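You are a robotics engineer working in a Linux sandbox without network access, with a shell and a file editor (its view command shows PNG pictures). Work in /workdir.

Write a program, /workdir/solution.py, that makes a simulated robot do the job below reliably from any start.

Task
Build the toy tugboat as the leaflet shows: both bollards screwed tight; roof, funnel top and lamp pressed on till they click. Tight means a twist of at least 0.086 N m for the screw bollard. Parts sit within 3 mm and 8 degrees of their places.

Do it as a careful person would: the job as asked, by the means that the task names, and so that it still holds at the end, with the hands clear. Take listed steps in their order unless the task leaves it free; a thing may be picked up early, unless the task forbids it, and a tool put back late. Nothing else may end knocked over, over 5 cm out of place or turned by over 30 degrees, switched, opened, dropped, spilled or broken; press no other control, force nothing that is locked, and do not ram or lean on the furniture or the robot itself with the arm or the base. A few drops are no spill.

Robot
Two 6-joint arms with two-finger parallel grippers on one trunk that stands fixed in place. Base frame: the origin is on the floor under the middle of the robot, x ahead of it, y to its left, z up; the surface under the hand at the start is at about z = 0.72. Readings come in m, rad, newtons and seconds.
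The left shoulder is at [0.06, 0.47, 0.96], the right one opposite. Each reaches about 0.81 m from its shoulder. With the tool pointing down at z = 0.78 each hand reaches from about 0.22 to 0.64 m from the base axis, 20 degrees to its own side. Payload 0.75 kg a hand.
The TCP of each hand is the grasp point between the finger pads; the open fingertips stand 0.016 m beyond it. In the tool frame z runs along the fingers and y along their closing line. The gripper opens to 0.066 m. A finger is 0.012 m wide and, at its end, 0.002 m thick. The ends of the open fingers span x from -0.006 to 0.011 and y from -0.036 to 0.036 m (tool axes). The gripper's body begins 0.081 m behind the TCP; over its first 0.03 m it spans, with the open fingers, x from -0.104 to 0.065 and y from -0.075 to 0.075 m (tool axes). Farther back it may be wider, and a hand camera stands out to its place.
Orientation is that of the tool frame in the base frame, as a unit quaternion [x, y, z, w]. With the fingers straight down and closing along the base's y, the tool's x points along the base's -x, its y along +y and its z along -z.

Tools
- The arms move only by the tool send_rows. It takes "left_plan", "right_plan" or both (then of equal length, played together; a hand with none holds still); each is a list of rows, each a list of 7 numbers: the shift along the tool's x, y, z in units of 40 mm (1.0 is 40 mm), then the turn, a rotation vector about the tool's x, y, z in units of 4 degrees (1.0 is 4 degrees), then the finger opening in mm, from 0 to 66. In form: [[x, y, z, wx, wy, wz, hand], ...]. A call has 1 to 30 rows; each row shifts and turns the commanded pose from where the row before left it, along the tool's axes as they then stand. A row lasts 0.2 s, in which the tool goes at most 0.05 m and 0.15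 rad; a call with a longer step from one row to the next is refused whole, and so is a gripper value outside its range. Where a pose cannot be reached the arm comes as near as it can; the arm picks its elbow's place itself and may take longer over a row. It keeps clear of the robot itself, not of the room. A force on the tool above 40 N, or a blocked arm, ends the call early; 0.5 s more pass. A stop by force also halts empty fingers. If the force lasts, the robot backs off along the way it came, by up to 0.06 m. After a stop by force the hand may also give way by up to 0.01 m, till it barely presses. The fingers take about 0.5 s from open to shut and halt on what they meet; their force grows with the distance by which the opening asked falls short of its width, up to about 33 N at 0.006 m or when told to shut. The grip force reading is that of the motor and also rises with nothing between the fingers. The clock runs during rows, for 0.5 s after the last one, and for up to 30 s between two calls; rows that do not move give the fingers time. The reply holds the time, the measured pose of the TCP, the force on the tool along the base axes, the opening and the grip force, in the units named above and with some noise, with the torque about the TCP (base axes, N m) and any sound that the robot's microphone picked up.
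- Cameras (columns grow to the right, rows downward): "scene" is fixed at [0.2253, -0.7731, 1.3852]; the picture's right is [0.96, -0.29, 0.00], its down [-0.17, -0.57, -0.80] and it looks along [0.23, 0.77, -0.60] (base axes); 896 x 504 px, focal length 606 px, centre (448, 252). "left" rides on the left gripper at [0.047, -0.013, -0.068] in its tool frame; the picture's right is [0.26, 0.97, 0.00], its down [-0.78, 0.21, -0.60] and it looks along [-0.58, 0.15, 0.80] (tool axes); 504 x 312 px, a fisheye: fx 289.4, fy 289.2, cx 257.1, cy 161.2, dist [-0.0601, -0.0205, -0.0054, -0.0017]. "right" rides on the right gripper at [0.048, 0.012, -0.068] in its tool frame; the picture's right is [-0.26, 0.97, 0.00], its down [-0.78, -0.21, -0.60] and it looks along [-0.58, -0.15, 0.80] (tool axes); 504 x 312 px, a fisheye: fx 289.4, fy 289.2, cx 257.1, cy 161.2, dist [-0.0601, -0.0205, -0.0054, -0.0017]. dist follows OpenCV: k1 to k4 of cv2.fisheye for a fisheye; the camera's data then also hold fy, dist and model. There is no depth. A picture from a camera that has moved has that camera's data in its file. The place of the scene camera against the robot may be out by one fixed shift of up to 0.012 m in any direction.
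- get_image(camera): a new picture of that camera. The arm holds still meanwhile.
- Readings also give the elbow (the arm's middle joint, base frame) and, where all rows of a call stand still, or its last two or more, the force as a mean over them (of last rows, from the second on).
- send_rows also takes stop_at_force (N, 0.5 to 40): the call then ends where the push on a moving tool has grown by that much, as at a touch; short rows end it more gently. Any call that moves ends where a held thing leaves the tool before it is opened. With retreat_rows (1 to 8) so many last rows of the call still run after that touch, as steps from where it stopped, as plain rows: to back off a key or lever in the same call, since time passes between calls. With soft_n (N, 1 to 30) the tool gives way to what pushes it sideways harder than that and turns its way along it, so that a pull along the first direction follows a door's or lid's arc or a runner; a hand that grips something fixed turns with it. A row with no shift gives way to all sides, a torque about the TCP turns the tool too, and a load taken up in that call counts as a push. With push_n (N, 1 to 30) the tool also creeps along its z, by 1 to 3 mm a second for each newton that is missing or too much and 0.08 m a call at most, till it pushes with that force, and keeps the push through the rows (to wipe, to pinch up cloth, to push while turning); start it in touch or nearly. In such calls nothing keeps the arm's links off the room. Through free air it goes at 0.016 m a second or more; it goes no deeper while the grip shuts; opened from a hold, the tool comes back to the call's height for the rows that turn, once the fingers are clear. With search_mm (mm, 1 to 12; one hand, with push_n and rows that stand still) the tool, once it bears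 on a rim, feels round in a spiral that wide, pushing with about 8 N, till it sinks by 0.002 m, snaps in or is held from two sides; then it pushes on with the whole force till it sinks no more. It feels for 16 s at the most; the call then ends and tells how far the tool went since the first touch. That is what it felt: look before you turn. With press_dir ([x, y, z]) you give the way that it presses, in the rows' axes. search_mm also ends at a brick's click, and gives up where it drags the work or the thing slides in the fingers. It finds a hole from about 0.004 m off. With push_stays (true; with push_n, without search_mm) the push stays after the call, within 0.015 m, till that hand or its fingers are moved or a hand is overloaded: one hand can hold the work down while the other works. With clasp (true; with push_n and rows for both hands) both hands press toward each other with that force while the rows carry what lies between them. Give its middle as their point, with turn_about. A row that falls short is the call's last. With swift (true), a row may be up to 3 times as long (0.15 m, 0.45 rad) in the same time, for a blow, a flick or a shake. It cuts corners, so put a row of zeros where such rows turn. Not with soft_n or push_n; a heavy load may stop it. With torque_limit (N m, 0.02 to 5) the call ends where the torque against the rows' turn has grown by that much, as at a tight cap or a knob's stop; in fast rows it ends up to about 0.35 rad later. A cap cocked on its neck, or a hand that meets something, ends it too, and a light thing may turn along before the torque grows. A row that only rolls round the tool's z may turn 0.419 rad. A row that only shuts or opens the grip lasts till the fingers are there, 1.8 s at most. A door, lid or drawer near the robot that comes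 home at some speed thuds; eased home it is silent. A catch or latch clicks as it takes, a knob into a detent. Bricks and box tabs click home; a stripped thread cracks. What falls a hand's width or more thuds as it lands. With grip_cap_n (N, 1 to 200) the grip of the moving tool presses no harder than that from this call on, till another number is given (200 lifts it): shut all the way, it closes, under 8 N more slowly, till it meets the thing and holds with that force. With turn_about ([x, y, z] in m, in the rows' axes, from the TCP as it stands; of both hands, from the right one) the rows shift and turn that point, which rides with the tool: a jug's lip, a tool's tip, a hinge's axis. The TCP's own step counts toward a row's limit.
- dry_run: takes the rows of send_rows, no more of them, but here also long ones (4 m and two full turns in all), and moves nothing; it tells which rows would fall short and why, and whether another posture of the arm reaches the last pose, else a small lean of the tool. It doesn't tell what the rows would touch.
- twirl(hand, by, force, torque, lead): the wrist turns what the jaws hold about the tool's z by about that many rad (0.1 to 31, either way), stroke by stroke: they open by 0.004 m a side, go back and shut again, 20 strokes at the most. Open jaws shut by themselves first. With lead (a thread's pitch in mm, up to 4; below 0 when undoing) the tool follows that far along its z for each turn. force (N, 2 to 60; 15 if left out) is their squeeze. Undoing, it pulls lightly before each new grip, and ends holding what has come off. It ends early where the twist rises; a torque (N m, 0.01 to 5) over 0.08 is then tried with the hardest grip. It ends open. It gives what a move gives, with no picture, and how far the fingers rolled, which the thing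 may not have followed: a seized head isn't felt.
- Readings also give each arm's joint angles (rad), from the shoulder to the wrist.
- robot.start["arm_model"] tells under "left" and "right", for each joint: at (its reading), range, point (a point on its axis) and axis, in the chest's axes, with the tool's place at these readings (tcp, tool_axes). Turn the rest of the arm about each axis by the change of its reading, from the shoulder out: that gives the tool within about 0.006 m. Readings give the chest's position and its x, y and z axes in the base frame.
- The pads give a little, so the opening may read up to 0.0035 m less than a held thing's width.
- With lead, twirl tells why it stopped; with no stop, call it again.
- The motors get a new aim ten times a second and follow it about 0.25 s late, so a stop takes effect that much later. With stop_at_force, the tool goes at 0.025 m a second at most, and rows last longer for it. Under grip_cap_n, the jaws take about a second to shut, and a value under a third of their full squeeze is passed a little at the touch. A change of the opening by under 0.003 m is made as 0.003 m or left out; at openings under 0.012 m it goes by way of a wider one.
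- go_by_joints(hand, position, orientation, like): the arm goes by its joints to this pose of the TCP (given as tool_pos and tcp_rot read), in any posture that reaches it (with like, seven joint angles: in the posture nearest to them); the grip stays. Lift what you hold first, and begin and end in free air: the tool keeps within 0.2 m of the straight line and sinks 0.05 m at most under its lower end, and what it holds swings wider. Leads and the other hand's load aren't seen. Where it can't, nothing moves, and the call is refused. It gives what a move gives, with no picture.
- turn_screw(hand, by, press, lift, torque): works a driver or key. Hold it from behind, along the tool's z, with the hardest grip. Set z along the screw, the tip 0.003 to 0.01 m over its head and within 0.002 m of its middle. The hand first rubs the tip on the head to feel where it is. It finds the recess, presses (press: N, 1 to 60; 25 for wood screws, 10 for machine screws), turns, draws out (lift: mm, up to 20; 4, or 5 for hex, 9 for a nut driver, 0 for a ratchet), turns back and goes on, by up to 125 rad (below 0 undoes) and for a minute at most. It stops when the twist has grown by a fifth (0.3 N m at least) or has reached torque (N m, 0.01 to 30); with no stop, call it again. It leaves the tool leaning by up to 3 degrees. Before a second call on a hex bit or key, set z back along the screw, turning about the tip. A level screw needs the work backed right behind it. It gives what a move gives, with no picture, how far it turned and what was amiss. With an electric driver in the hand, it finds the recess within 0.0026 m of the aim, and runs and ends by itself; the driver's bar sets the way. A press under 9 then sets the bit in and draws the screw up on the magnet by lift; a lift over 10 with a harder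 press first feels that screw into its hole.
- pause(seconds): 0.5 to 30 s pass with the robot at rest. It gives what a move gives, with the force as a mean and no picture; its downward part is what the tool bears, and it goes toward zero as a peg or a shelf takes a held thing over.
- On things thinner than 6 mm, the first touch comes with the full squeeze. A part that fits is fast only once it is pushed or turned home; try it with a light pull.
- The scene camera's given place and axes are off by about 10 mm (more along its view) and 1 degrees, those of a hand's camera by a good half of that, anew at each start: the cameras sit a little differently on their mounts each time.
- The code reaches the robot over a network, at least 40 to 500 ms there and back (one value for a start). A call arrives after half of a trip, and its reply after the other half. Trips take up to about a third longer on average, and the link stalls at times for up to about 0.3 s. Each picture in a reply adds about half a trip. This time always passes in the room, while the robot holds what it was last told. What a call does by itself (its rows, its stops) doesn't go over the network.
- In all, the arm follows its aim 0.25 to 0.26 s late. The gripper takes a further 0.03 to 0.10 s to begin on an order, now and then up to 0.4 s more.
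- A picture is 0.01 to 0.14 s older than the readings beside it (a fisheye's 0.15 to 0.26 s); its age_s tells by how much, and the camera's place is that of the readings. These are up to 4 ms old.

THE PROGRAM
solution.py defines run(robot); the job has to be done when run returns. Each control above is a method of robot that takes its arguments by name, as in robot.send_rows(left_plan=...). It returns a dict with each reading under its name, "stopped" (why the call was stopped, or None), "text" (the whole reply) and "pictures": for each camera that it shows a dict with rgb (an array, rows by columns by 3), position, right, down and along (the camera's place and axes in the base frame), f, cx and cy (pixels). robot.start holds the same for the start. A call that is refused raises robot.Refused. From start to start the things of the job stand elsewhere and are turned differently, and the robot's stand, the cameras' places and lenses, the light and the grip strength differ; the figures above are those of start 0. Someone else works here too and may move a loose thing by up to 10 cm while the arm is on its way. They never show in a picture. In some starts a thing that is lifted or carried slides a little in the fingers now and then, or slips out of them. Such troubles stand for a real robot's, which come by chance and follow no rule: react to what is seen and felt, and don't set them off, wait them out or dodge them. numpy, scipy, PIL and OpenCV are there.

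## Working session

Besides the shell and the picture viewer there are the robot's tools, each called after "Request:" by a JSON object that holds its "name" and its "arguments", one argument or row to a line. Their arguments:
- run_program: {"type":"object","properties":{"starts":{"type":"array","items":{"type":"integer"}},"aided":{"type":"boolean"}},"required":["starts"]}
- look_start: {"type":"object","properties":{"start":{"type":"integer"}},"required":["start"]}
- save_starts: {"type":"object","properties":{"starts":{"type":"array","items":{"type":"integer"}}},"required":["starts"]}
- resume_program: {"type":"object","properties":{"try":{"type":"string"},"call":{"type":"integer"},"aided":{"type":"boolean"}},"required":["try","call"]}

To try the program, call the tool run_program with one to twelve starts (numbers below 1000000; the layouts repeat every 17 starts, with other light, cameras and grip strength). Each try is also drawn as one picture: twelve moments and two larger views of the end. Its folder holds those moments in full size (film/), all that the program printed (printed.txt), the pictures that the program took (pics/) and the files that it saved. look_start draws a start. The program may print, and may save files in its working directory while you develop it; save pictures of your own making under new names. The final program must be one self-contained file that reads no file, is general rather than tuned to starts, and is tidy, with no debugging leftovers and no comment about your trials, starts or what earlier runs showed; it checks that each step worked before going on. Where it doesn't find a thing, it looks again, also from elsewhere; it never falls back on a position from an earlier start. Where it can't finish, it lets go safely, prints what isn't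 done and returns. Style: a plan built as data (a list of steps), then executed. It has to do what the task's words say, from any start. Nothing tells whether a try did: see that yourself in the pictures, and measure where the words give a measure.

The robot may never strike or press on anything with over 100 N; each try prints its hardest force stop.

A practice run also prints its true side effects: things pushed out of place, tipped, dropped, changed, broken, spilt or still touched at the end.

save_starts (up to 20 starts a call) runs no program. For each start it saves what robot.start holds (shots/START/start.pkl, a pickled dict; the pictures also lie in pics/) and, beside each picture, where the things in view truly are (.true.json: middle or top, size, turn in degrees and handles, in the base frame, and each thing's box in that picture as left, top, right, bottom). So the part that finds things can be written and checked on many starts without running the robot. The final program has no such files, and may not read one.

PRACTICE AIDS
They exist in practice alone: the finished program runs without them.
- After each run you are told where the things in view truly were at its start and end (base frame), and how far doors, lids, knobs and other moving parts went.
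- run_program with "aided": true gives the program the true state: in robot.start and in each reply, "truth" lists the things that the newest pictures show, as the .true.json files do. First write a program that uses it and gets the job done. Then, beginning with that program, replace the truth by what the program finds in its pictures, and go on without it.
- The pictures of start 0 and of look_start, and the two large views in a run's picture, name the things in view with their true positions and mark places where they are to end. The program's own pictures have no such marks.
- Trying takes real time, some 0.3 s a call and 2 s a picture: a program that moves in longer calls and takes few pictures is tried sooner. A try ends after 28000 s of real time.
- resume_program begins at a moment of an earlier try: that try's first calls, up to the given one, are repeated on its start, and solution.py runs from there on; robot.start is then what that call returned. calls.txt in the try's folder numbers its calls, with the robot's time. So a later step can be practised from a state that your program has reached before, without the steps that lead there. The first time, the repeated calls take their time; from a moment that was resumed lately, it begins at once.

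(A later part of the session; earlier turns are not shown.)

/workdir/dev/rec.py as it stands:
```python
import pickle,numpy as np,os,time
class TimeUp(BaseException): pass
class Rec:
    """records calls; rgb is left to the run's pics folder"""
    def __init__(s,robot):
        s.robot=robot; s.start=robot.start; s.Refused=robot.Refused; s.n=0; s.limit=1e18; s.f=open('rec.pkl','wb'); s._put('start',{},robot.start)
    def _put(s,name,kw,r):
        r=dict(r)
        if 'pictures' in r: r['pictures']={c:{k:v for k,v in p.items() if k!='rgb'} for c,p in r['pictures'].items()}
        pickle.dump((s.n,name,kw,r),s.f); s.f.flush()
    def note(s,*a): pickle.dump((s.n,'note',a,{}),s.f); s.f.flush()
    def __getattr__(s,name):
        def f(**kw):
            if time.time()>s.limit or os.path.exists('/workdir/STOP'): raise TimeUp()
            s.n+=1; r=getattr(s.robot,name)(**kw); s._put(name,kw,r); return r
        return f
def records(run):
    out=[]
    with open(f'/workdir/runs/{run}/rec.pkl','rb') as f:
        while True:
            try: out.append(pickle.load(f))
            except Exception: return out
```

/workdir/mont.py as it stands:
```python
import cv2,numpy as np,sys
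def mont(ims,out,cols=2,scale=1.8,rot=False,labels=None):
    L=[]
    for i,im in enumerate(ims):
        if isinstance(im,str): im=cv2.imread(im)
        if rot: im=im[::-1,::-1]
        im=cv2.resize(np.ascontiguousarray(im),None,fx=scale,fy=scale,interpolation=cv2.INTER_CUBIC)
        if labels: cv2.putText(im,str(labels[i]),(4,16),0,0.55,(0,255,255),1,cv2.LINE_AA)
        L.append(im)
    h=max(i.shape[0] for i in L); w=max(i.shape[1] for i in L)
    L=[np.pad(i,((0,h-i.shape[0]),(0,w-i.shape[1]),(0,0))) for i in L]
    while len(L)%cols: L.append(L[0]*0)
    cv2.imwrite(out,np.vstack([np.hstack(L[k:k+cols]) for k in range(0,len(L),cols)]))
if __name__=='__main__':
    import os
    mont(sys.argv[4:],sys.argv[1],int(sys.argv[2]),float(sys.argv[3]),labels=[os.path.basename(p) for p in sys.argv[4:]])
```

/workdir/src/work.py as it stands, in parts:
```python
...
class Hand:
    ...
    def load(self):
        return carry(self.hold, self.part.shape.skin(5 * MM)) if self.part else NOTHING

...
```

```bash
cd /workdir; cat src/scene.py src/vis.py
```

```text
from space import *
# ---------------------------------------------------------------- what the cameras tell

FLAT = np.array([30 * MM, 30 * MM, 1e-6, 1e-6, 1e-6, 1.0])
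SLACK = np.array([0.35 * MM] * 3 + [0.002] * 3)
ARM_SPREAD = np.array([0.01] * 3 + [0.03] * 3 + [0.001] + [0.03] * 5)
KNUCKLES = {side: Shape().box((-32, 29), sorted((side * 9, side * 45)), (-81, -39), "finger").done() for side in (-1, 1)}


class Shot:
    """A picture with the joint angles at which it was taken."""

    def __init__(self, arm, picture):
        self.arm, self.picture, self.joints, self.opening = arm, picture, arm.joints.copy(), arm.opening
        self.slack, self.masks = np.eye(4), None
        self.slack = inverse(self.camera) @ arm.trim @ self.camera
        board = picture.board_colour()
        arm.board_colour = arm.board_colour if board is None else board
        picture.sort_hues(arm.board_colour)

    @property
    def camera(self):
        return self.arm.base @ linkage(self.joints + self.arm.zero)[2] @ self.arm.mount @ self.slack

    def hand(self, shapes=FINGERS):
        tool = self.camera @ inverse(self.arm.mount)
        return [(shape, tool @ frame((0, side * self.opening / 2, 0))) for side, shape in shapes.items()]

    def sketch(self, bodies):
        """The distance and the hue of the bodies at every third pixel."""
        cells = np.stack(np.meshgrid(*(np.arange(1, size, 3) for size in self.picture.size)), -1)
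        depth, _, _, hue = render(self.camera, bodies, self.picture.rays(cells.reshape(-1, 2)))
        return depth.reshape(cells.shape[:2]), hue.reshape(cells.shape[:2])

    def guard(self, held=False):
        """The pixels that the hand may cover; a held part is seen up to the very fingers."""
        if self.masks is None:
            masks = [np.isfinite(self.sketch(self.hand(shapes))[0]).repeat(3, 0).repeat(3, 1) for shapes in (KNUCKLES, FINGERS)]
            self.masks = [cv2.dilate(mask.astype(np.uint8), np.ones((9, 9))) > 0 for mask in (masks[0] | masks[1], masks[0])]
        return self.masks[held]

    def shows(self, point):
        seen = carry(inverse(self.camera), point)
        pixel = self.picture.project(seen)
        return seen[2] > 0 and self.picture.holds(pixel, 8) and not self.guard()[int(pixel[1]), int(pixel[0])]

    def edges(self, parts, wanted, reach, spacing=3.0, held=False):
        bodies = [(part.shape, part.pose) for part in parts] + self.hand()
        found = expected_edges(self.picture, self.camera, bodies, [parts.index(part) for part in wanted], spacing, self.guard(held))
        return [(part, match_edges(self.picture, edges, reach)) for part, edges in zip(wanted, found) if len(edges.depth)]


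def in_frame(terms, pose, target):
    """Turn derivatives by a motion in the frame `pose` into those by a motion in the frame `target`."""
    local = inverse(target) @ pose
    shift = terms[:, :3] @ local[:3, :3].T
    return np.hstack([shift, terms[:, 3:] @ local[:3, :3].T + cross(local[:3, 3], shift)])


def find_mount(arm, shots):
    """Work out how the camera sits on the hand from the outlines of the fingers."""
    shifts = (np.array(list(np.ndindex(15, 15, 19))) - (7, 7, 9)) * (2, 2, 2.5) * MM
    score, arm.mount = np.zeros(len(shifts)), arm.nominal_mount

    def outlines(shot):
        fingers = [(shape, frame((0, side * shot.opening / 2, 0))) for side, shape in FINGERS.items()]
        found = expected_edges(shot.picture, arm.mount, fingers, (0, 1), 3.0)
        return [(inverse(arm.mount) @ pose, edges.only(edges.border)) for (_, pose), edges in zip(fingers, found)]

    for shot in shots:
        grey = np.log(shot.picture.soft.max(2) + 5)
        bright = cv2.GaussianBlur(np.clip(grey, *np.percentile(grey, (20, 50))), (0, 0), 1.5)
        for _, edges in outlines(shot):
            edges = edges.only((edges.points[:, 2] > -0.025) & (np.arange(len(edges.depth)) % 2 == 0))
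            for way in (-1, 1):
                points = shot.picture.rays(edges.pixels + way * 6 * edges.normals) * edges.depth[:, None]
                cell = np.clip(shot.picture.project(points - shifts[:, None]).astype(int), 0, shot.picture.size - 1)
                score += way * bright[cell[..., 1], cell[..., 0]] @ np.sign(edges.step[:, 0])
    arm.mount = arm.nominal_mount @ frame(shifts[score.argmax()])
    prior = np.diag(np.repeat([0.01, 0.015], 3) ** -2.0)
    for reach in (12, 8, 6, 4, 3, 2, 2):
        normal, pull, fits = prior.copy(), prior @ step_of(inverse(arm.nominal_mount) @ arm.mount), []
        for shot in shots:
            for local, edges in outlines(shot):
                miss, slope, weight = edge_terms(shot.picture, local, match_edges(shot.picture, edges, reach), max(0.6, 0.35 * reach))
                slope = -in_frame(slope, local, np.eye(4))
                normal, pull = normal + slope.T @ (slope * weight[:, None]), pull + slope.T @ (weight * miss)
                fits.extend((np.abs(miss) < 0.8) & (weight > 0))
        arm.mount = arm.mount @ nudge(-np.linalg.solve(normal, pull))
    return np.mean(fits)


def calibrate(shots, parts, loose, reaches):
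    """Adjust the arms, the pictures and the loose parts together till the parts' edges fit all pictures."""
    arms = list(dict.fromkeys(shot.arm for shot in shots))
    places, size = {}, 0
    for thing, count in [(arm, 12) for arm in arms] + [(thing, 6) for thing in shots + loose]:
        places[thing], size = np.arange(size, size + count), size + count
    for reach in reaches:
        found = [(shot, part, edges) for shot in shots for part, edges in shot.edges(parts, parts, reach, 4.0 + reach / 4)]
        for scale in (max(0.8, 0.6 * reach), max(0.6, 0.3 * reach)):
            spread, pull = np.zeros(size), np.zeros(size)
            for arm in arms:
                spread[places[arm]], pull[places[arm]] = ARM_SPREAD, np.append(step_of(inverse(arm.shoulder) @ arm.base), arm.zero)
            for shot in shots:
                spread[places[shot]], pull[places[shot]] = SLACK * max(1, reach / 6), step_of(shot.slack)
            for part in loose:
                spread[places[part]] = FLAT * (0.2, 0.2, 1, 1, 1, 0.2)
            normal, pull, chains, fits = np.diag(spread ** -2), pull / spread ** 2, {}, {shot: [0] for shot in shots}
            for shot in shots:
                axes, pivots, _ = linkage(shot.joints + shot.arm.zero)
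                joints = np.hstack([cross(pivots, axes), axes])
                chains[shot] = shot.camera, np.vstack([np.eye(6), joints]).T
            for shot, part, edges in found:
                camera, chain = chains[shot]
                miss, slope, weight = edge_terms(shot.picture, inverse(camera) @ part.pose, edges, scale)
                terms = [-in_frame(slope, part.pose, shot.arm.base) @ chain, -in_frame(slope, part.pose, camera)]
                index = [places[shot.arm], places[shot]]
                if part in loose:
                    terms.append(in_frame(slope, part.pose, frame(part.pose[:3, 3])))
                    index.append(places[part])
                terms, index, weight = np.hstack(terms), np.concatenate(index), weight / max(1, reach / 3) ** 2
                normal[np.ix_(index, index)] += terms.T @ (terms * weight[:, None])
                pull[index] += terms.T @ (weight * miss)
                fits[shot].extend((np.abs(miss) < 0.8) & (weight > 0))
            step = -np.linalg.solve(normal, pull)
            for arm in arms:
                arm.base, arm.zero = arm.base @ nudge(step[places[arm][:6]]), arm.zero + step[places[arm][6:]]
            for shot in shots:
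                shot.slack = shot.slack @ nudge(step[places[shot]])
            for part in loose:
                part.pose = frame(part.pose[:3, 3] + step[places[part][:3]], rot_of(step[places[part][3:]]) @ part.pose[:3, :3])
    return np.array([np.mean(fits[shot]) for shot in shots])


def fit(shots, parts, moving, spread, reaches, about=None, held=False):
    """Move some parts as one body till their edges fit the pictures; gives the share of edges that do, and their number."""
    about = frame(moving[0].middle) if about is None else about
    first, total, fits = [part.pose for part in moving], np.zeros(6), []
    for reach in reaches:
        found = [(shot, shot.camera, part, edges) for shot in shots for part, edges in shot.edges(parts, moving, reach, 2.0, held)]
        for scale in (max(0.8, 0.6 * reach), max(0.7, 0.4 * reach), max(0.6, 0.25 * reach)):
            normal, pull, fits = np.diag(spread ** -2.0), total / spread ** 2, []
            doubt = max(1, reach / 2) * max(1, sum(len(entry[3].depth) for entry in found) / 300)
            for shot, camera, part, edges in found:
                miss, slope, weight = edge_terms(shot.picture, inverse(camera) @ part.pose, edges, scale)
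                slope, weight = in_frame(slope, part.pose, shifted(about, about[:3, :3] @ total[:3])), weight / doubt
                normal, pull = normal + slope.T @ (slope * weight[:, None]), pull + slope.T @ (weight * miss)
                fits.extend((np.abs(miss) < 0.9) & (weight > 0))
            total = total - np.linalg.solve(normal, pull)
            for part, pose in zip(moving, first):
                part.pose = about @ nudge(total) @ inverse(about) @ pose
    return np.sum(fits) / (len(fits) + 5), len(fits)


def register(shot, parts, plays, spread, reaches):
    """Move the camera of a picture, and each known part within its play, till their edges fit it.

    Gives for each part that shows the share of its edges that fit, and their number."""
    known, slack = list(plays), shot.slack
    first, middles = [part.pose for part in known], [frame(part.middle) for part in known]
    spreads = np.concatenate([spread, *plays.values()])
    total, shares = np.zeros(len(spreads)), {}
    for reach in reaches:
        found, shares = shot.edges(parts, known, reach, 2.0), {}
        for scale in (max(0.8, 0.6 * reach), max(0.7, 0.4 * reach), max(0.6, 0.25 * reach)):
            firm = spreads ** -2.0 * np.where(np.arange(len(spreads)) < 6, 1, max(1, reach / 3) ** 2)
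            normal, pull, camera = np.diag(firm), total * firm, shot.camera
            for part, edges in found:
                miss, slope, weight = edge_terms(shot.picture, inverse(camera) @ part.pose, edges, scale)
                terms = np.hstack([-in_frame(slope, part.pose, camera), in_frame(slope, part.pose, frame(part.middle))])
                index = np.append(np.arange(6), np.arange(6) + 6 * known.index(part) + 6)
                shares[part] = np.mean((np.abs(miss) < 0.9) & (weight > 0)), len(miss)
                weight = weight / max(1, reach / 2) / (1 + len(miss) / 150)
                normal[np.ix_(index, index)] += terms.T @ (terms * weight[:, None])
                pull[index] += terms.T @ (weight * miss)
            total = total - np.linalg.solve(normal, pull)
            shot.slack = slack @ nudge(total[:6])
            for part, pose, middle, step in zip(known, first, middles, total.reshape(-1, 6)[1:]):
                part.pose = middle @ nudge(step) @ inverse(middle) @ pose
    return shares


def align(shot, parts):
    """Turn the camera of a picture till the colours of known parts roughly fall where they show."""
    _, hue = shot.sketch([(part.shape, part.pose) for part in parts])
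    hue = np.where(cv2.dilate((hue >= 0).astype(np.uint8), np.ones((13, 13))) > 0, np.maximum(hue, HUE_OF["teal"]), -1)
    row, column = np.nonzero((hue >= 0) & ~shot.guard()[1::3, 1::3])
    row, column = (index[::len(index) // 1200 + 1] for index in (row, column))
    if len(row) < 200:
        return
    rays, best = shot.picture.rays(np.column_stack([column, row]) * 3 + 1), np.zeros(3)
    for step, count in ((0.03, 9), (0.01, 7)):
        turns = best + (np.array(list(np.ndindex(count, count, count))) - count // 2) * step
        pixels = shot.picture.project(rays @ Rotation.from_rotvec(turns).as_matrix())
        cell = np.clip(pixels.astype(int), 0, shot.picture.size - 1)
        odds = shot.picture.odds[cell[..., 1] // 2, cell[..., 0] // 2, hue[row, column]]
        seen = shot.picture.holds(pixels) & ~shot.guard()[cell[..., 1], cell[..., 0]]
        best = turns[((odds * seen).sum(1) / (seen.sum(1) + 30) - 300 * (turns ** 2).sum(1)).argmax()]
    shot.slack = shot.slack @ frame(rot=rot_of(best))


class Layers:
    """What the pictures show at a few heights over a patch of the table, leaving out the parts that are known."""

    LEVELS = np.array([4, 11, 19, 32]) * MM
    patterns = {}

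    def __init__(self, shots, parts, low, high, cell, floor=TABLE_TOP):
        self.low, self.cell = np.array(low), cell
        cells = tuple(((np.array(high) - low) / cell).astype(int))
        self.floor = height_map(parts, self.low, cells, cell, floor)
        flat = self.low + np.stack(np.meshgrid(*map(np.arange, cells), indexing="ij"), -1) * cell
        points = np.concatenate([np.dstack([flat, self.floor + level]).reshape(-1, 3) for level in self.LEVELS]).astype(np.float32)
        total, weight = np.zeros((len(points), len(HUES)), np.float32), np.zeros((len(points), 1), np.float32)
        for shot in shots:
            seen = carry(inverse(shot.camera).astype(np.float32), points)
            reach = np.linalg.norm(seen, axis=1)
            index = np.flatnonzero((seen[:, 2] > 0.55 * reach) & (reach < 0.55))
            pixels = shot.picture.project(seen[index])
            inside = shot.picture.holds(pixels)
            index, pixels = index[inside], pixels[inside]
            column, row = (pixels + 0.5).astype(int).T
            depth, hue = shot.sketch([(part.shape, part.pose) for part in parts])
            known = cv2.dilate((hue[..., None] == np.arange(len(HUES))).astype(np.uint8), np.ones((3, 3)))
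            known[..., HUE_OF["teal"]] = 0
            known[..., HUE_OF["steel"]] = known[..., HUE_OF["white"]] = known[..., HUE_OF["steel"]] | known[..., HUE_OF["white"]]
            share = ((depth[row // 3, column // 3] > reach[index]) & ~shot.guard()[row, column]) * (0.2 / reach[index]) ** 3
            total[index] += shot.picture.hues(pixels) * (1 - known[row // 3, column // 3]) * (share[:, None] / 255).astype(np.float32)
            weight[index, 0] += share
        self.odds = ((total @ ALIKE + 0.02 * 0.3) / (weight + 0.02)).reshape(len(self.LEVELS), *cells, -1)

    def pattern(self, kind, rest):
        """How a part shows in the layers when it is seen from all round: a zero-mean mask for each level and hue."""
        key = kind, rest, self.cell
        if key not in self.patterns:
            corners = carry(kind.rests[rest], kind.shape.vertices)
            middle = (corners.min(0) + corners.max(0)) / 2 * (1, 1, 0)
            pose, half = shifted(kind.rests[rest], -middle), int((np.hypot(*(corners - middle).T[:2]).max() + 0.01) / self.cell)
            flat = (np.array(list(np.ndindex(2 * half + 1, 2 * half + 1))) - half) * self.cell
            masks = {}
            for k, height in enumerate(self.LEVELS[self.LEVELS < max(corners[:, 2].max() + MM, 0.005)]):
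                points, shares = np.column_stack([flat, np.full(len(flat), height)]), np.zeros((len(flat), len(HUES)))
                for eye in [0.25 * UP] + [rot_z(turn * np.pi / 4) @ (0.13, 0, 0.22) for turn in range(8)]:
                    hue = render(frame(eye), [(kind.shape, pose)], unit(points - eye))[3]
                    shares += (hue[:, None] == np.arange(len(HUES))) / 9
                for hue in np.flatnonzero(shares.max(0) > 0.3):
                    mask = shares[:, hue].reshape(2 * half + 1, -1).astype(np.float32)
                    near = cv2.dilate((shares.sum(1) > 0.4).reshape(mask.shape).astype(np.uint8),
                                      cv2.getStructuringElement(cv2.MORPH_ELLIPSE, (2 * int(0.008 / self.cell) + 1,) * 2)) > 0
                    masks[k, hue] = (mask - mask[near].mean()) * near
            scale = sum((mask ** 2).sum() for mask in masks.values())
            self.patterns[key] = pose, {which: mask / scale for which, mask in masks.items()}, half
        return self.patterns[key]

    def guesses(self, kind, rest, count):
        """The likeliest poses of a part that lies in a given way, with their scores."""
        pose, masks, half = self.pattern(kind, rest)
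        on_end = abs(kind.rests[rest][2, 2]) > 0.9
        period = 360 // kind.repeats if on_end else 360
        yaws = np.arange(0, period, 15 if half * self.cell < 0.05 else 7.5 if half * self.cell < 0.1 else 5)
        best, which = np.full(self.floor.shape, -1, np.float32), np.zeros(self.floor.shape)
        for yaw in yaws:
            spin = cv2.getRotationMatrix2D((half, half), yaw, 1)
            score = sum(cv2.filter2D(self.odds[level, ..., hue], -1, cv2.warpAffine(mask, spin, mask.shape))
                        for (level, hue), mask in masks.items())
            which[score > best], best = yaw, np.maximum(best, score)
        best *= np.where(self.floor > TABLE_TOP + MM, 1, 0.7)
        found = []
        for _ in range(count):
            cell = np.unravel_index(best.argmax(), best.shape)
            around = tuple(slice(max(k - half // 2, 0), k + half // 2 + 1) for k in cell)
            place = (*(self.low + np.array(cell) * self.cell), np.percentile(self.floor[around], 60))
            found.append((float(best[cell]), frame(place, rot_z(np.radians(which[cell]))) @ pose))
            best[around] = -1
        return found


def nearest(shots, point, count):
    return sorted((shot for shot in shots if shot.shows(point)), key=lambda shot: np.linalg.norm(shot.camera[:3, 3] - point))[:count]


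def around(parts, part):
    """The parts that may hide or back a part, and the part itself."""
    return [other for other in parts if other is not part and
            np.linalg.norm(other.middle - part.middle) < other.shape.radius + part.shape.radius + 0.08] + [part]


def agreement(shots, parts, part):
    """How well the pictures show the part's colours where it should show."""
    odds, bodies = [], [(other.shape, other.pose) for other in parts]
    for shot in shots:
        corners = shot.picture.project(carry(inverse(shot.camera) @ part.pose, part.shape.vertices))
        low, high = np.maximum(corners.min(0), 0), np.minimum(corners.max(0), shot.picture.size - 1)
        pixels = low + np.array(list(np.ndindex(22, 22))) / 21 * np.maximum(high - low, 0)
        pixels = pixels[shot.picture.holds(pixels)]
        _, owner, _, hue = render(shot.camera, bodies + shot.hand(), shot.picture.rays(pixels))
        mine = (owner == parts.index(part)) & (hue >= 0)
        shown = shot.picture.hues(pixels[mine]) @ ALIKE / 255
        odds.extend(shown[np.arange(mine.sum()), hue[mine]])
    return np.sum(odds) / (len(odds) + 10)


def merit(shots, parts, part, spread, reaches=(8, 5, 3, 2)):
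    """Fit a part to the pictures; gives how well it then suits them, and how many of its edge points should show."""
    company = around(parts, part)
    share, count = fit(shots, company, [part], spread, reaches)
    return share + 0.5 * agreement(shots, company, part), count
from geo import *
# ---------------------------------------------------------------- pictures

class Picture:
    """One picture of a hand camera with its fisheye lens."""

    def __init__(self, data):
        self.soft = cv2.GaussianBlur(data["rgb"].astype(np.float32), (0, 0), 0.6)
        self.size = np.array(self.soft.shape[1::-1])
        self.odds = None
        self.focal = np.array([data["f"], data["fy"]])
        self.centre = np.array([data["cx"], data["cy"]])
        self.dist = np.array(data["dist"])
        self.given = frame(data["position"], Rotation.from_matrix(
            np.column_stack([data["right"], data["down"], data["along"]])).as_matrix())
        self.angles = np.linspace(0, 1.35, 600)
        self.bent = self._bend(self.angles)

    def _bend(self, angle):
        k, square = self.dist, angle * angle
        return angle * (1 + square * (k[0] + square * (k[1] + square * (k[2] + square * k[3]))))

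    def project(self, points):
        """Pixels of points given in the camera's frame."""
        off_axis = np.maximum(np.hypot(points[..., 0], points[..., 1]), 1e-9)
        angle = np.arctan2(off_axis, points[..., 2])
        bent = np.where(angle < 1.3, self._bend(np.minimum(angle, 1.3)), angle)
        return self.centre + self.focal * points[..., :2] * (bent / off_axis)[..., None]

    def rays(self, pixels):
        flat = (np.asarray(pixels, float) - self.centre) / self.focal
        bent = np.maximum(np.linalg.norm(flat, axis=-1), 1e-9)
        angle = np.interp(bent, self.bent, self.angles)
        return np.concatenate([flat * (np.sin(angle) / bent)[..., None], np.cos(angle)[..., None]], -1)

    def holds(self, pixels, margin=2.0):
        framed = ((pixels >= margin) & (pixels <= self.size - 1 - margin)).all(-1)
        return framed & (np.linalg.norm((pixels - self.centre) / self.focal, axis=-1) < 0.93)

    def colours(self, pixels):
        pixels = np.asarray(pixels, np.float32)
        flat = pixels.reshape(-1, 2)
        padded = np.zeros((-(-len(flat) // 256) * 256 + 256, 2), np.float32)
        padded[:len(flat)] = flat
        found = cv2.remap(self.soft, padded.reshape(-1, 256, 2), None, cv2.INTER_CUBIC, borderMode=cv2.BORDER_REPLICATE)
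        return found.reshape(-1, 3)[:len(flat)].reshape(pixels.shape[:-1] + (3,))

    def board_colour(self):
        """The colour in which the board shows, or None if too little of it does."""
        pixels = self.soft[::3, ::3].reshape(-1, 3)
        tint = np.log(pixels[:, ::2] + 8) - np.log(pixels[:, 1:2] + 8)
        board = (tint[:, 0] < -0.14) & (np.abs(tint[:, 1]) < 0.16) & (pixels[:, 1] > 50)
        if board.mean() < 0.02:
            return None
        board = (np.abs(tint - np.median(tint[board], 0)).max(1) < 0.07) & (pixels[:, 1] > 50)
        return np.median(pixels[board], 0)

    def sort_hues(self, board):
        """Work out for every other pixel how likely each paint is."""
        logs = np.log(cv2.resize(self.soft, None, fx=0.5, fy=0.5, interpolation=cv2.INTER_AREA) * (PAINTS["teal"] / board) + 8)
        features = np.stack([logs.mean(2), logs[..., 0] - logs[..., 1], logs[..., 2] - logs[..., 1]], -1)[:, :, None]
        table = np.array(list(HUES.values()), np.float32)
        distance = (((features.astype(np.float32) - table[:, 0::2]) / table[:, 1::2]) ** 2).sum(3)
        odds = (1 + distance / 8) ** -5.5 / table[:, 1::2].prod(1) ** 0.5
        self.odds = (255 * odds / (odds.sum(2, keepdims=True) + 0.02)).astype(np.uint8)

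    def hues(self, pixels):
        cell = np.clip((pixels + 0.5) / 2, 0, self.size // 2 - 1).astype(int)
        return self.odds[cell[..., 1], cell[..., 0]]


def render(camera, bodies, rays):
    """Depth, body index, shaded colour and hue that a camera would see along its rays; bodies are (shape, pose)."""
    depth, owner, hue = np.full(len(rays), np.inf), np.full(len(rays), -1), np.full(len(rays), -1)
    colour = np.tile(np.array(PAINTS["table"], np.float32), (len(rays), 1))
    for index, (shape, pose) in enumerate(bodies):
        local = inverse(pose) @ camera
        reach, face = shape.cast(local[:3, 3], rays @ local[:3, :3].T)
        nearer = np.flatnonzero(reach < depth)
        upward = shape.normals[face[nearer]] @ pose[2, :3]
        mirrors = (shape.paints[face[nearer]] == HUE_OF["steel"]) & (upward < 0.5)
        depth[nearer], owner[nearer], hue[nearer] = reach[nearer], index, np.where(mirrors, -1, shape.paints[face[nearer]])
        colour[nearer] = shape.colours[face[nearer]] * np.where(mirrors, 0.36, 0.72 + 0.28 * upward)[:, None]
    return depth, owner, colour, hue


class Edges:
    """Points on the visible edges of one body in one picture, and where the picture shows them."""

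    def __init__(self, **fields):
        self.__dict__.update(fields)

    def only(self, keep):
        return Edges(**{k: v[keep] if isinstance(v, np.ndarray) else v for k, v in self.__dict__.items()})


def expected_edges(picture, camera, bodies, wanted, spacing=4.0, guard=None):
    """For each wanted body, its edges that should show, with the colour step expected across them."""
    found = []
    for index in wanted:
        shape, pose = bodies[index]
        local = inverse(camera) @ pose
        edge, fraction = shape.outline(inverse(local)[:3, 3], spacing / picture.focal[0])
        points, tangents = shape.on_edges(edge, fraction)
        seen = carry(local, points)
        pixels = picture.project(seen)
        along = unit(picture.project(carry(local, points + tangents * 1e-4)) - pixels)
        edges = Edges(body=index, edge=edge, fraction=fraction, points=points, pixels=pixels,
                      normals=along[:, ::-1] * (1, -1), depth=np.linalg.norm(seen, axis=1))
        keep = picture.holds(pixels, 3.0) & (seen[:, 2] > 0)
        if guard is not None:
            cell = np.clip(np.round(pixels).astype(int), 0, picture.size - 1)
            keep &= ~guard[cell[:, 1], cell[:, 0]]
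        found.append(edges.only(keep))
    if not found:
        return []
    probes = np.concatenate([e.pixels[:, None] + e.normals[:, None] * np.array([-1.3, -0.25, 0.25, 1.3])[:, None]
                             for e in found])
    depth, owner, colour, _ = render(camera, bodies, picture.rays(probes.reshape(-1, 2)))
    depth, owner, colour = depth.reshape(-1, 4), owner.reshape(-1, 4), colour.reshape(-1, 4, 3)
    start = 0
    for k, edges in enumerate(found):
        part = slice(start, start + len(edges.depth))
        start = part.stop
        beyond, mine = depth[part] - edges.depth[:, None], owner[part] == edges.body
        slack = 0.0008 + 0.012 * edges.depth[:, None]
        touching = (mine & (np.abs(beyond) < 2 * slack))[:, 1:3].any(1)
        open_view = (beyond[:, 1:3].max(1) > -0.5 * slack[:, 0]) & ((beyond > -slack) | mine).all(1)
        gap = np.clip(np.minimum(beyond[:, 2], 1) - np.minimum(beyond[:, 1], 1), -0.008, 0.008) / 0.008
        gap = np.where(np.abs(gap) > 0.3, gap, 0)[:, None]
        before, after = colour[part, 0] * (1 + 0.2 * np.minimum(gap, 0)), colour[part, 3] * (1 - 0.2 * np.maximum(gap, 0))
        edges.step, edges.border = after - before, mine[:, 0] != mine[:, 3]
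        plain = (np.abs(colour[part, 0] - colour[part, 1]).max(1) < 25) & (np.abs(colour[part, 2] - colour[part, 3]).max(1) < 25)
        edges.plain = plain
        found[k] = edges.only(touching & open_view & (np.linalg.norm(edges.step, axis=1) > 14))
    return found


def match_edges(picture, edges, reach):
    """Search across each expected edge for the colour step that suits it best."""
    steps = np.arange(-reach - 1.0, reach + 1.01, 0.5)
    lines = edges.pixels[:, None] + edges.normals[:, None] * steps[:, None]
    side = edges.normals[:, None, ::-1] * (1, -1)
    profile = (picture.colours(lines - side) + picture.colours(lines) + picture.colours(lines + side)) / 3
    slope = profile[:, 2:] - profile[:, :-2]
    steps = steps[1:-1]
    way = unit(edges.step)[:, None]
    rise = (slope * way).sum(2)
    stray = np.linalg.norm(slope - rise[..., None] * way, axis=2)
    peak = np.zeros_like(rise, bool)
    peak[:, 1:-1] = (rise[:, 1:-1] >= rise[:, :-2]) & (rise[:, 1:-1] > rise[:, 2:])
    due = np.linalg.norm(edges.step, axis=1)[:, None] * 0.3
    merit = np.minimum(rise - 0.5 * stray, due + 0.2 * rise) * np.exp(-0.5 * (steps / (0.8 * reach)) ** 2)
    merit = np.where(peak & picture.holds(lines[:, 1:-1], 1.0), merit, -1)
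    best = np.clip(merit.argmax(1), 1, len(steps) - 2)
    row = np.arange(len(best))
    low, top, high = rise[row, best - 1], rise[row, best], rise[row, best + 1]
    offset = steps[best] + 0.25 * np.clip((low - high) / np.minimum(low - 2 * top + high, -1e-6), -1, 1)
    edges.offset = offset
    edges.target = edges.pixels + edges.normals * offset[:, None]
    edges.weight = np.where((merit[row, best] > 0) & (top > np.maximum(2.0, 0.2 * due[:, 0])), top ** 2 / (top ** 2 + 64), 0)
    edges.weight *= np.where(edges.plain, 1, 0.4)
    return edges


def edge_terms(picture, local, edges, scale):
    """Residuals in pixels, their derivatives by a small motion of the body in its own frame, and robust weights."""
    seen = carry(local, edges.points)
    pixels = picture.project(seen)
    miss = ((pixels - edges.target) * edges.normals).sum(1)
    slope = np.stack([((picture.project(seen + 1e-6 * axis) - pixels) * edges.normals).sum(1) / 1e-6
                      for axis in local[:3, :3].T], 1)
    weight = edges.weight / (1 + (miss / scale) ** 2) ** 2
    return miss, np.hstack([slope, cross(edges.points, slope)]), weight
```

```bash
cd /workdir/dev; cat > t29.py <<'E'
from aims import *
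for run in ('027_start13','027_start7','027_start6','027_start12'):
    last={}
    for n,name,kw,r in records(run):
        for t in r.get('truth',[]):
            if any(k in t['name'] for k in('hull','deck','tug')):
                v=(tuple(t['centre']),t['yaw'],t.get('tilt'))
                if last.get(t['name'])!=v: print(run,n,t['name'],v)
                last[t['name']]=v
print(set(t['name'] for n,name,kw,r in records(run) for t in r.get('truth',[])))
E
python3 t29.py | awk '{k=$1 $3; c[k]++; if(c[k]<14|| c[k]%8==0)print}' | head -120
```

```text
027_start13 0 toy tug deck ((0.305, 0.035, 0.737), -89.0, 0)
027_start13 0 toy tug cabin ((0.552, -0.291, 0.771), 138.0, 0)
027_start13 134 toy tug deck ((0.304, 0.037, 0.766), -89.0, 0)
027_start13 135 toy tug deck ((0.459, 0.028, 0.822), -90.0, 1)
027_start13 137 toy tug deck ((0.461, 0.025, 0.805), -90.0, 0)
027_start13 139 toy tug deck ((0.458, 0.025, 0.801), -90.0, 0)
027_start13 140 toy tug deck ((0.46, 0.023, 0.796), -90.0, 0)
027_start13 141 toy tug deck ((0.459, 0.023, 0.795), -90.0, 0)
027_start13 142 toy tug deck ((0.46, 0.022, 0.793), -90.0, 0)
027_start13 143 toy tug deck ((0.46, 0.023, 0.789), -90.0, 0)
027_start13 144 toy tug deck ((0.46, 0.022, 0.786), -90.0, 0)
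027_start13 145 toy tug deck ((0.461, 0.022, 0.782), -90.0, 0)
027_start13 146 toy tug deck ((0.46, 0.021, 0.781), -90.0, 0)
027_start13 185 toy tug deck ((0.461, 0.024, 0.782), -90.0, 0)
027_start13 206 toy tug deck ((0.462, 0.024, 0.782), -90.0, 0)
027_start13 230 toy tug deck ((0.462, 0.024, 0.781), -90.0, 0)
027_start13 259 toy tug deck ((0.462, 0.025, 0.782), -90.0, 0)
027_start13 315 toy tug deck ((0.461, 0.024, 0.781), -90.0, 0)
027_start13 353 toy tug deck ((0.46, 0.023, 0.781), -91.0, 0)
027_start13 377 toy tug deck ((0.461, 0.024, 0.781), -91.0, 0)
027_start13 406 toy tug deck ((0.461, 0.025, 0.781), -90.0, 0)
027_start13 433 toy tug deck ((0.46, 0.024, 0.782), -92.0, 1)
027_start13 447 toy tug deck ((0.46, 0.024, 0.782), -91.0, 1)
027_start13 479 toy tug deck ((0.46, 0.024, 0.782), -91.0, 0)
027_start13 516 toy tug deck ((0.459, 0.024, 0.782), -91.0, 0)
027_start7 0 toy tug deck ((0.275, -0.079, 0.737), 101.0, 0)
027_start7 0 toy tug cabin ((0.525, -0.38, 0.771), -88.0, 0)
027_start7 133 toy tug deck ((0.274, -0.081, 0.765), 101.0, 0)
027_start7 134 toy tug deck ((0.455, -0.127, 0.825), -86.0, 0)
027_start7 135 toy tug deck ((0.458, -0.129, 0.825), -90.0, 1)
027_start7 137 toy tug deck ((0.459, -0.128, 0.808), -90.0, 0)
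027_start7 139 toy tug deck ((0.459, -0.127, 0.807), -90.0, 0)
027_start7 140 toy tug deck ((0.459, -0.128, 0.803), -90.0, 0)
027_start7 141 toy tug deck ((0.459, -0.128, 0.802), -90.0, 0)
027_start7 142 toy tug deck ((0.461, -0.126, 0.798), -90.0, 0)
027_start7 143 toy tug deck ((0.461, -0.127, 0.794), -90.0, 0)
027_start7 144 toy tug deck ((0.46, -0.127, 0.79), -90.0, 0)
027_start7 145 toy tug deck ((0.46, -0.126, 0.786), -90.0, 0)
027_start7 148 toy tug deck ((0.462, -0.126, 0.781), -90.0, 0)
027_start7 192 toy tug deck ((0.461, -0.125, 0.781), -90.0, 0)
027_start7 213 toy tug deck ((0.461, -0.125, 0.781), -90.0, 0)
027_start7 233 toy tug deck ((0.461, -0.125, 0.782), -90.0, 0)
027_start7 273 toy tug deck ((0.462, -0.125, 0.782), -90.0, 0)
027_start7 365 toy tug deck ((0.46, -0.126, 0.781), -91.0, 0)
027_start7 384 toy tug deck ((0.46, -0.127, 0.782), -91.0, 0)
027_start7 406 toy tug deck ((0.459, -0.128, 0.783), -92.0, 1)
027_start7 419 toy tug deck ((0.457, -0.129, 0.785), -92.0, 3)
027_start7 433 toy tug deck ((0.459, -0.129, 0.784), -92.0, 1)
027_start7 443 toy tug deck ((0.455, -0.133, 0.788), -93.0, 3)
027_start7 453 toy tug deck ((0.458, -0.134, 0.785), -92.0, 1)
027_start7 462 toy tug deck ((0.463, -0.137, 0.785), -89.0, 1)
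027_start7 576 toy tug deck ((0.453, -0.136, 0.785), -95.0, 3)
027_start6 0 toy tug deck ((0.355, 0.085, 0.737), -89.0, 0)
027_start6 0 toy tug cabin ((0.604, -0.178, 0.771), 75.0, 0)
027_start6 111 toy tug deck ((0.354, 0.087, 0.764), -89.0, 1)
027_start6 112 toy tug deck ((0.51, 0.075, 0.823), -90.0, 0)
027_start6 114 toy tug deck ((0.512, 0.073, 0.81), -90.0, 0)
027_start6 116 toy tug deck ((0.508, 0.075, 0.805), -90.0, 1)
027_start6 117 toy tug deck ((0.508, 0.074, 0.803), -90.0, 1)
027_start6 118 toy tug deck ((0.51, 0.072, 0.805), -90.0, 0)
027_start6 119 toy tug deck ((0.511, 0.073, 0.805), -90.0, 0)
027_start6 120 toy tug deck ((0.51, 0.073, 0.802), -90.0, 0)
027_start6 121 toy tug deck ((0.51, 0.073, 0.799), -90.0, 0)
027_start6 122 toy tug deck ((0.509, 0.074, 0.794), -90.0, 0)
027_start6 123 toy tug deck ((0.509, 0.074, 0.788), -90.0, 0)
027_start6 126 toy tug deck ((0.511, 0.072, 0.781), -90.0, 0)
027_start6 169 toy tug deck ((0.51, 0.073, 0.781), -90.0, 0)
027_start6 196 toy tug deck ((0.511, 0.073, 0.781), -91.0, 0)
027_start6 212 toy tug deck ((0.513, 0.072, 0.783), -91.0, 1)
027_start6 227 toy tug deck ((0.513, 0.073, 0.782), -91.0, 1)
027_start6 239 toy tug deck ((0.512, 0.072, 0.781), -91.0, 0)
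027_start6 252 toy tug deck ((0.516, 0.071, 0.787), -92.0, 4)
027_start6 261 toy tug deck ((0.511, 0.072, 0.781), -91.0, 0)
027_start6 272 toy tug deck ((0.512, 0.072, 0.783), -91.0, 1)
027_start6 283 toy tug deck ((0.508, 0.071, 0.784), -95.0, 3)
027_start6 294 toy tug deck ((0.518, 0.07, 0.788), -92.0, 7)
027_start6 307 toy tug deck ((0.512, 0.07, 0.785), -93.0, 3)
027_start6 317 toy tug deck ((0.511, 0.071, 0.781), -91.0, 0)
027_start6 326 toy tug deck ((0.511, 0.071, 0.79), -97.0, 12)
027_start6 416 toy tug deck ((0.522, 0.074, 0.785), -91.0, 4)
027_start6 455 toy tug deck ((0.522, 0.072, 0.784), -89.0, 4)
027_start6 510 toy tug cabin ((0.606, -0.179, 0.771), 75.0, 0)
027_start12 0 toy tug deck ((0.405, -0.015, 0.737), -89.0, 0)
027_start12 0 toy tug cabin ((0.66, -0.298, 0.771), 9.0, 0)
027_start12 151 toy tug deck ((0.406, -0.015, 0.737), -89.0, 0)
027_start12 153 toy tug deck ((0.403, -0.018, 0.76), -88.0, 0)
027_start12 154 toy tug deck ((0.559, -0.051, 0.819), -90.0, 1)
027_start12 156 toy tug deck ((0.559, -0.028, 0.81), -90.0, 0)
027_start12 158 toy tug deck ((0.559, -0.029, 0.804), -91.0, 1)
027_start12 159 toy tug deck ((0.56, -0.028, 0.805), -90.0, 1)
027_start12 160 toy tug deck ((0.559, -0.028, 0.805), -91.0, 1)
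027_start12 161 toy tug deck ((0.56, -0.029, 0.802), -90.0, 1)
027_start12 162 toy tug deck ((0.559, -0.027, 0.798), -90.0, 1)
027_start12 163 toy tug deck ((0.559, -0.027, 0.795), -90.0, 1)
027_start12 164 toy tug deck ((0.559, -0.027, 0.79), -90.0, 1)
027_start12 167 toy tug deck ((0.56, -0.027, 0.782), -91.0, 0)
027_start12 227 toy tug deck ((0.559, -0.026, 0.781), -90.0, 0)
027_start12 253 toy tug deck ((0.559, -0.029, 0.781), -90.0, 0)
027_start12 272 toy tug deck ((0.56, -0.029, 0.781), -89.0, 0)
027_start12 291 toy tug deck ((0.561, -0.028, 0.781), -89.0, 0)
027_start12 305 toy tug deck ((0.562, -0.027, 0.781), -89.0, 0)
027_start12 317 toy tug deck ((0.561, -0.028, 0.781), -89.0, 0)
027_start12 336 toy tug deck ((0.561, -0.027, 0.781), -89.0, 0)
027_start12 411 toy tug deck ((0.558, -0.028, 0.783), -91.0, 1)
027_start12 428 toy tug deck ((0.559, -0.027, 0.782), -91.0, 0)
027_start12 452 toy tug deck ((0.56, -0.027, 0.781), -92.0, 0)
027_start12 475 toy tug deck ((0.559, -0.027, 0.781), -92.0, 0)
027_start12 511 toy tug deck ((0.557, -0.028, 0.791), -94.0, 5)
027_start12 521 toy tug deck ((0.562, -0.027, 0.782), -90.0, 0)
027_start12 550 toy tug deck ((0.56, -0.027, 0.781), -90.0, 0)
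027_start12 573 toy tug deck ((0.56, -0.027, 0.781), -90.0, 0)
027_start12 596 toy tug deck ((0.561, -0.027, 0.781), -89.0, 0)
{'wheelhouse', 'toy mast', 'toy tug cabin', 'screw bollard', 'toy tug deck', 'red funnel ring', 'pennant', 'paddle wheel', 'ballast weight', 'toy barrel', 'white funnel ring', 'life ring'}
```

```bash
cd /workdir; ls runs/027_start6/film; ls runs/027_start6/o0[3-5]*.jpg | head -30 | tr '\n' ' '; cat m.sh; cat start0/pics/000_scene.true.json 2>/dev/null | head -c 600; ls start0/pics shots/6/pics; python3 -c "
import json
for t in json.load(open('/workdir/shots/6/pics/000_scene.true.json')): print(t)" | cut -c1-220
```

```text
00_0s.png
01_41s.png
02_69s.png
03_125s.png
04_181s.png
05_252s.png
06_325s.png
07_455s.png
08_631s.png
09_827s.png
10_921s.png
11_1074s.png
runs/027_start6/o0334.jpg runs/027_start6/o0336.jpg runs/027_start6/o0342.jpg runs/027_start6/o0348.jpg runs/027_start6/o0354.jpg runs/027_start6/o0356.jpg runs/027_start6/o0360.jpg runs/027_start6/o0363.jpg runs/027_start6/o0365.jpg runs/027_start6/o0370.jpg runs/027_start6/o0374.jpg runs/027_start6/o0378.jpg runs/027_start6/o0383.jpg runs/027_start6/o0391.jpg runs/027_start6/o0395.jpg runs/027_start6/o0399.jpg runs/027_start6/o0404.jpg runs/027_start6/o0410.jpg runs/027_start6/o0414.jpg runs/027_start6/o0418.jpg runs/027_start6/o0425.jpg runs/027_start6/o0427.jpg runs/027_start6/o0434.jpg runs/027_start6/o0437.jpg runs/027_start6/o0443.jpg runs/027_start6/o0446.jpg runs/027_start6/o0448.jpg runs/027_start6/o0457.jpg runs/027_start6/o0464.jpg runs/027_start6/o0466.jpg #!/bin/bash
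# m.sh RUN cols scale n...
r=$(ls -d /workdir/runs/$1* | head -1); c=$2; s=$3; shift 3; f=""; for n in "$@"; do f="$f $r/o$(printf %04d $n).jpg"; done
python3 /workdir/mont.py /workdir/v/a.png $c $s $f
shots/6/pics:
000_left.json
000_left.png
000_left.true.json
000_right.json
000_right.png
000_right.true.json
000_scene.json
000_scene.png
000_scene.true.json

start0/pics:
000_left.json
000_left.png
000_right.json
000_right.png
000_scene.json
000_scene.png
time_s
things
```

View /workdir/runs/027_start6/film.png

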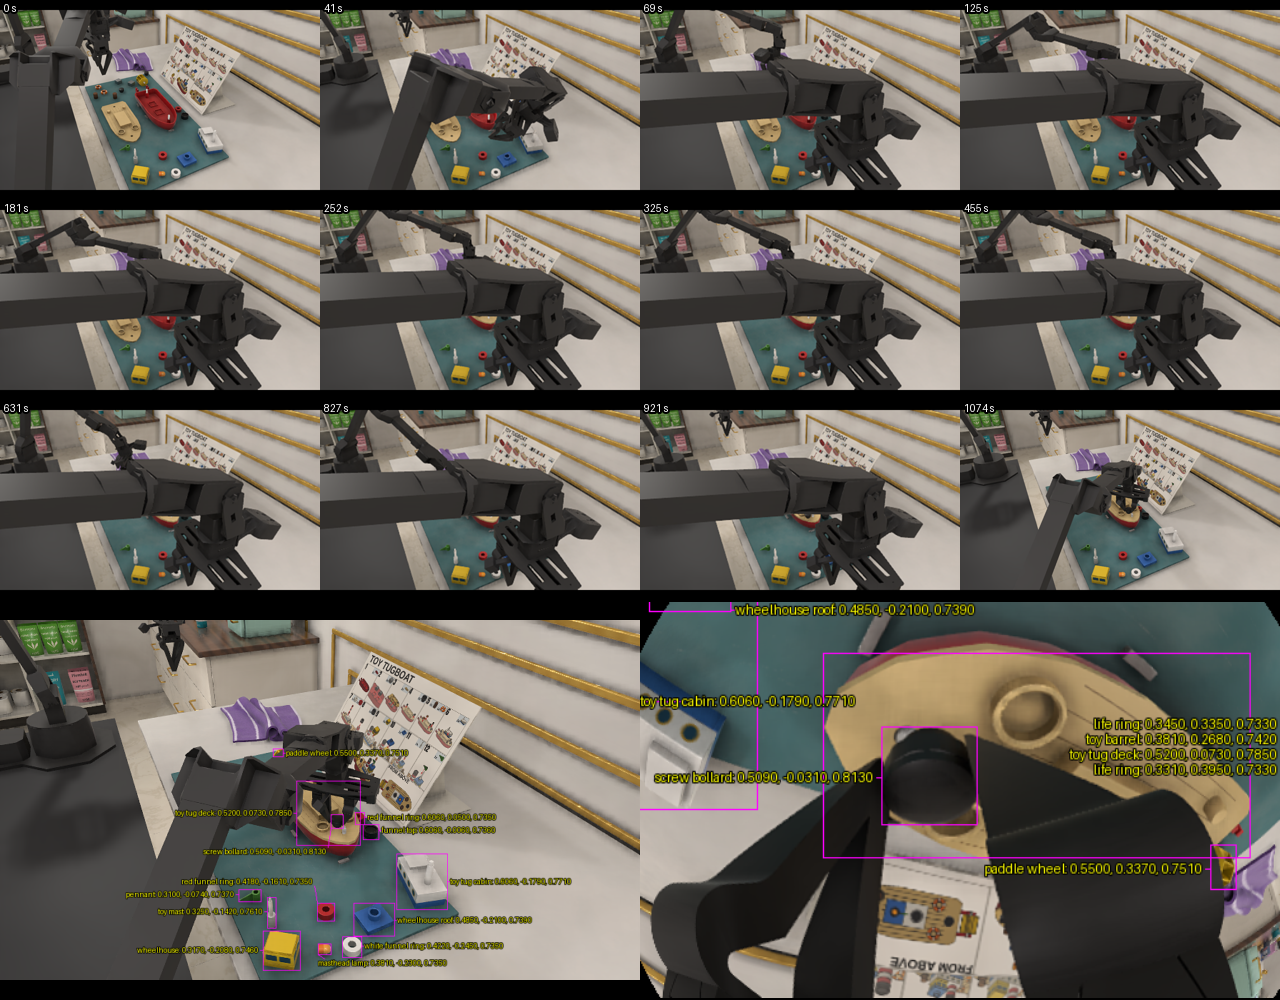

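```bash
cd /workdir; ls runs/027_start6/pics | head -30 | tr '\n' ' '; python3 -c "
import json
for t in json.load(open('/workdir/shots/6/pics/000_scene.true.json'))['things']: print(t)" | cut -c1-200 | head -8; python3 mont.py v/a.png 3 1 $(ls runs/027_start6/pics/*.png | sed -n '4p;8p;9p;10p;11p;12p;20p;21p;22p')
```

```text
000_left.json 000_left.png 000_right.json 000_right.png 000_scene.json 000_scene.png 006_right.json 006_right.png 009_right.json 009_right.png 011_right.json 011_right.png 015_right.json 015_right.png 018_right.json 018_right.png 020_right.json 020_right.png 023_right.json 023_right.png 025_right.json 025_right.png 028_right.json 028_right.png 030_right.json 030_right.png 033_right.json 033_right.png 035_right.json 035_right.png {'name': 'ballast weight', 'centre': [0.439, 0.4, 0.738], 'size': [0.028, 0.028, 0.02], 'yaw': -72.0, 'tilt': 0, 'foot_top_z': [0.728, 0.748], 'box': [321, 191, 342, 210]}
{'name': 'ballast weight', 'centre': [0.494, 0.351, 0.738], 'size': [0.028, 0.028, 0.02], 'yaw': 28.0, 'tilt': 0, 'foot_top_z': [0.728, 0.748], 'box': [357, 197, 378, 215]}
{'name': 'toy tug deck', 'centre': [0.355, 0.085, 0.737], 'size': [0.27, 0.116, 0.019], 'yaw': -89.0, 'tilt': 0, 'foot_top_z': [0.728, 0.747], 'box': [283, 255, 395, 371]}
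{'name': 'toy tug cabin', 'centre': [0.604, -0.178, 0.771], 'size': [0.1, 0.056, 0.087], 'yaw': 75.0, 'tilt': 0, 'foot_top_z': [0.728, 0.815], 'box': [553, 327, 625, 405]}
{'name': 'wheelhouse', 'centre': [0.316, -0.208, 0.746], 'size': [0.042, 0.048, 0.036], 'yaw': 53.0, 'tilt': 0, 'foot_top_z': [0.728, 0.764], 'box': [367, 435, 419, 491]}
{'name': 'red funnel ring', 'centre': [0.603, 0.049, 0.735], 'size': [0.03, 0.03, 0.014], 'yaw': 18.0, 'tilt': 0, 'foot_top_z': [0.728, 0.742], 'box': [490, 270, 509, 288]}
{'name': 'white funnel ring', 'centre': [0.422, -0.245, 0.735], 'size': [0.03, 0.03, 0.014], 'yaw': 5.0, 'tilt': 0, 'foot_top_z': [0.728, 0.742], 'box': [479, 443, 506, 472]}
{'name': 'red funnel ring', 'centre': [0.418, -0.161, 0.735], 'size': [0.03, 0.03, 0.014], 'yaw': -124.0, 'tilt': 0, 'foot_top_z': [0.728, 0.742], 'box': [444, 395, 468, 421]}
```

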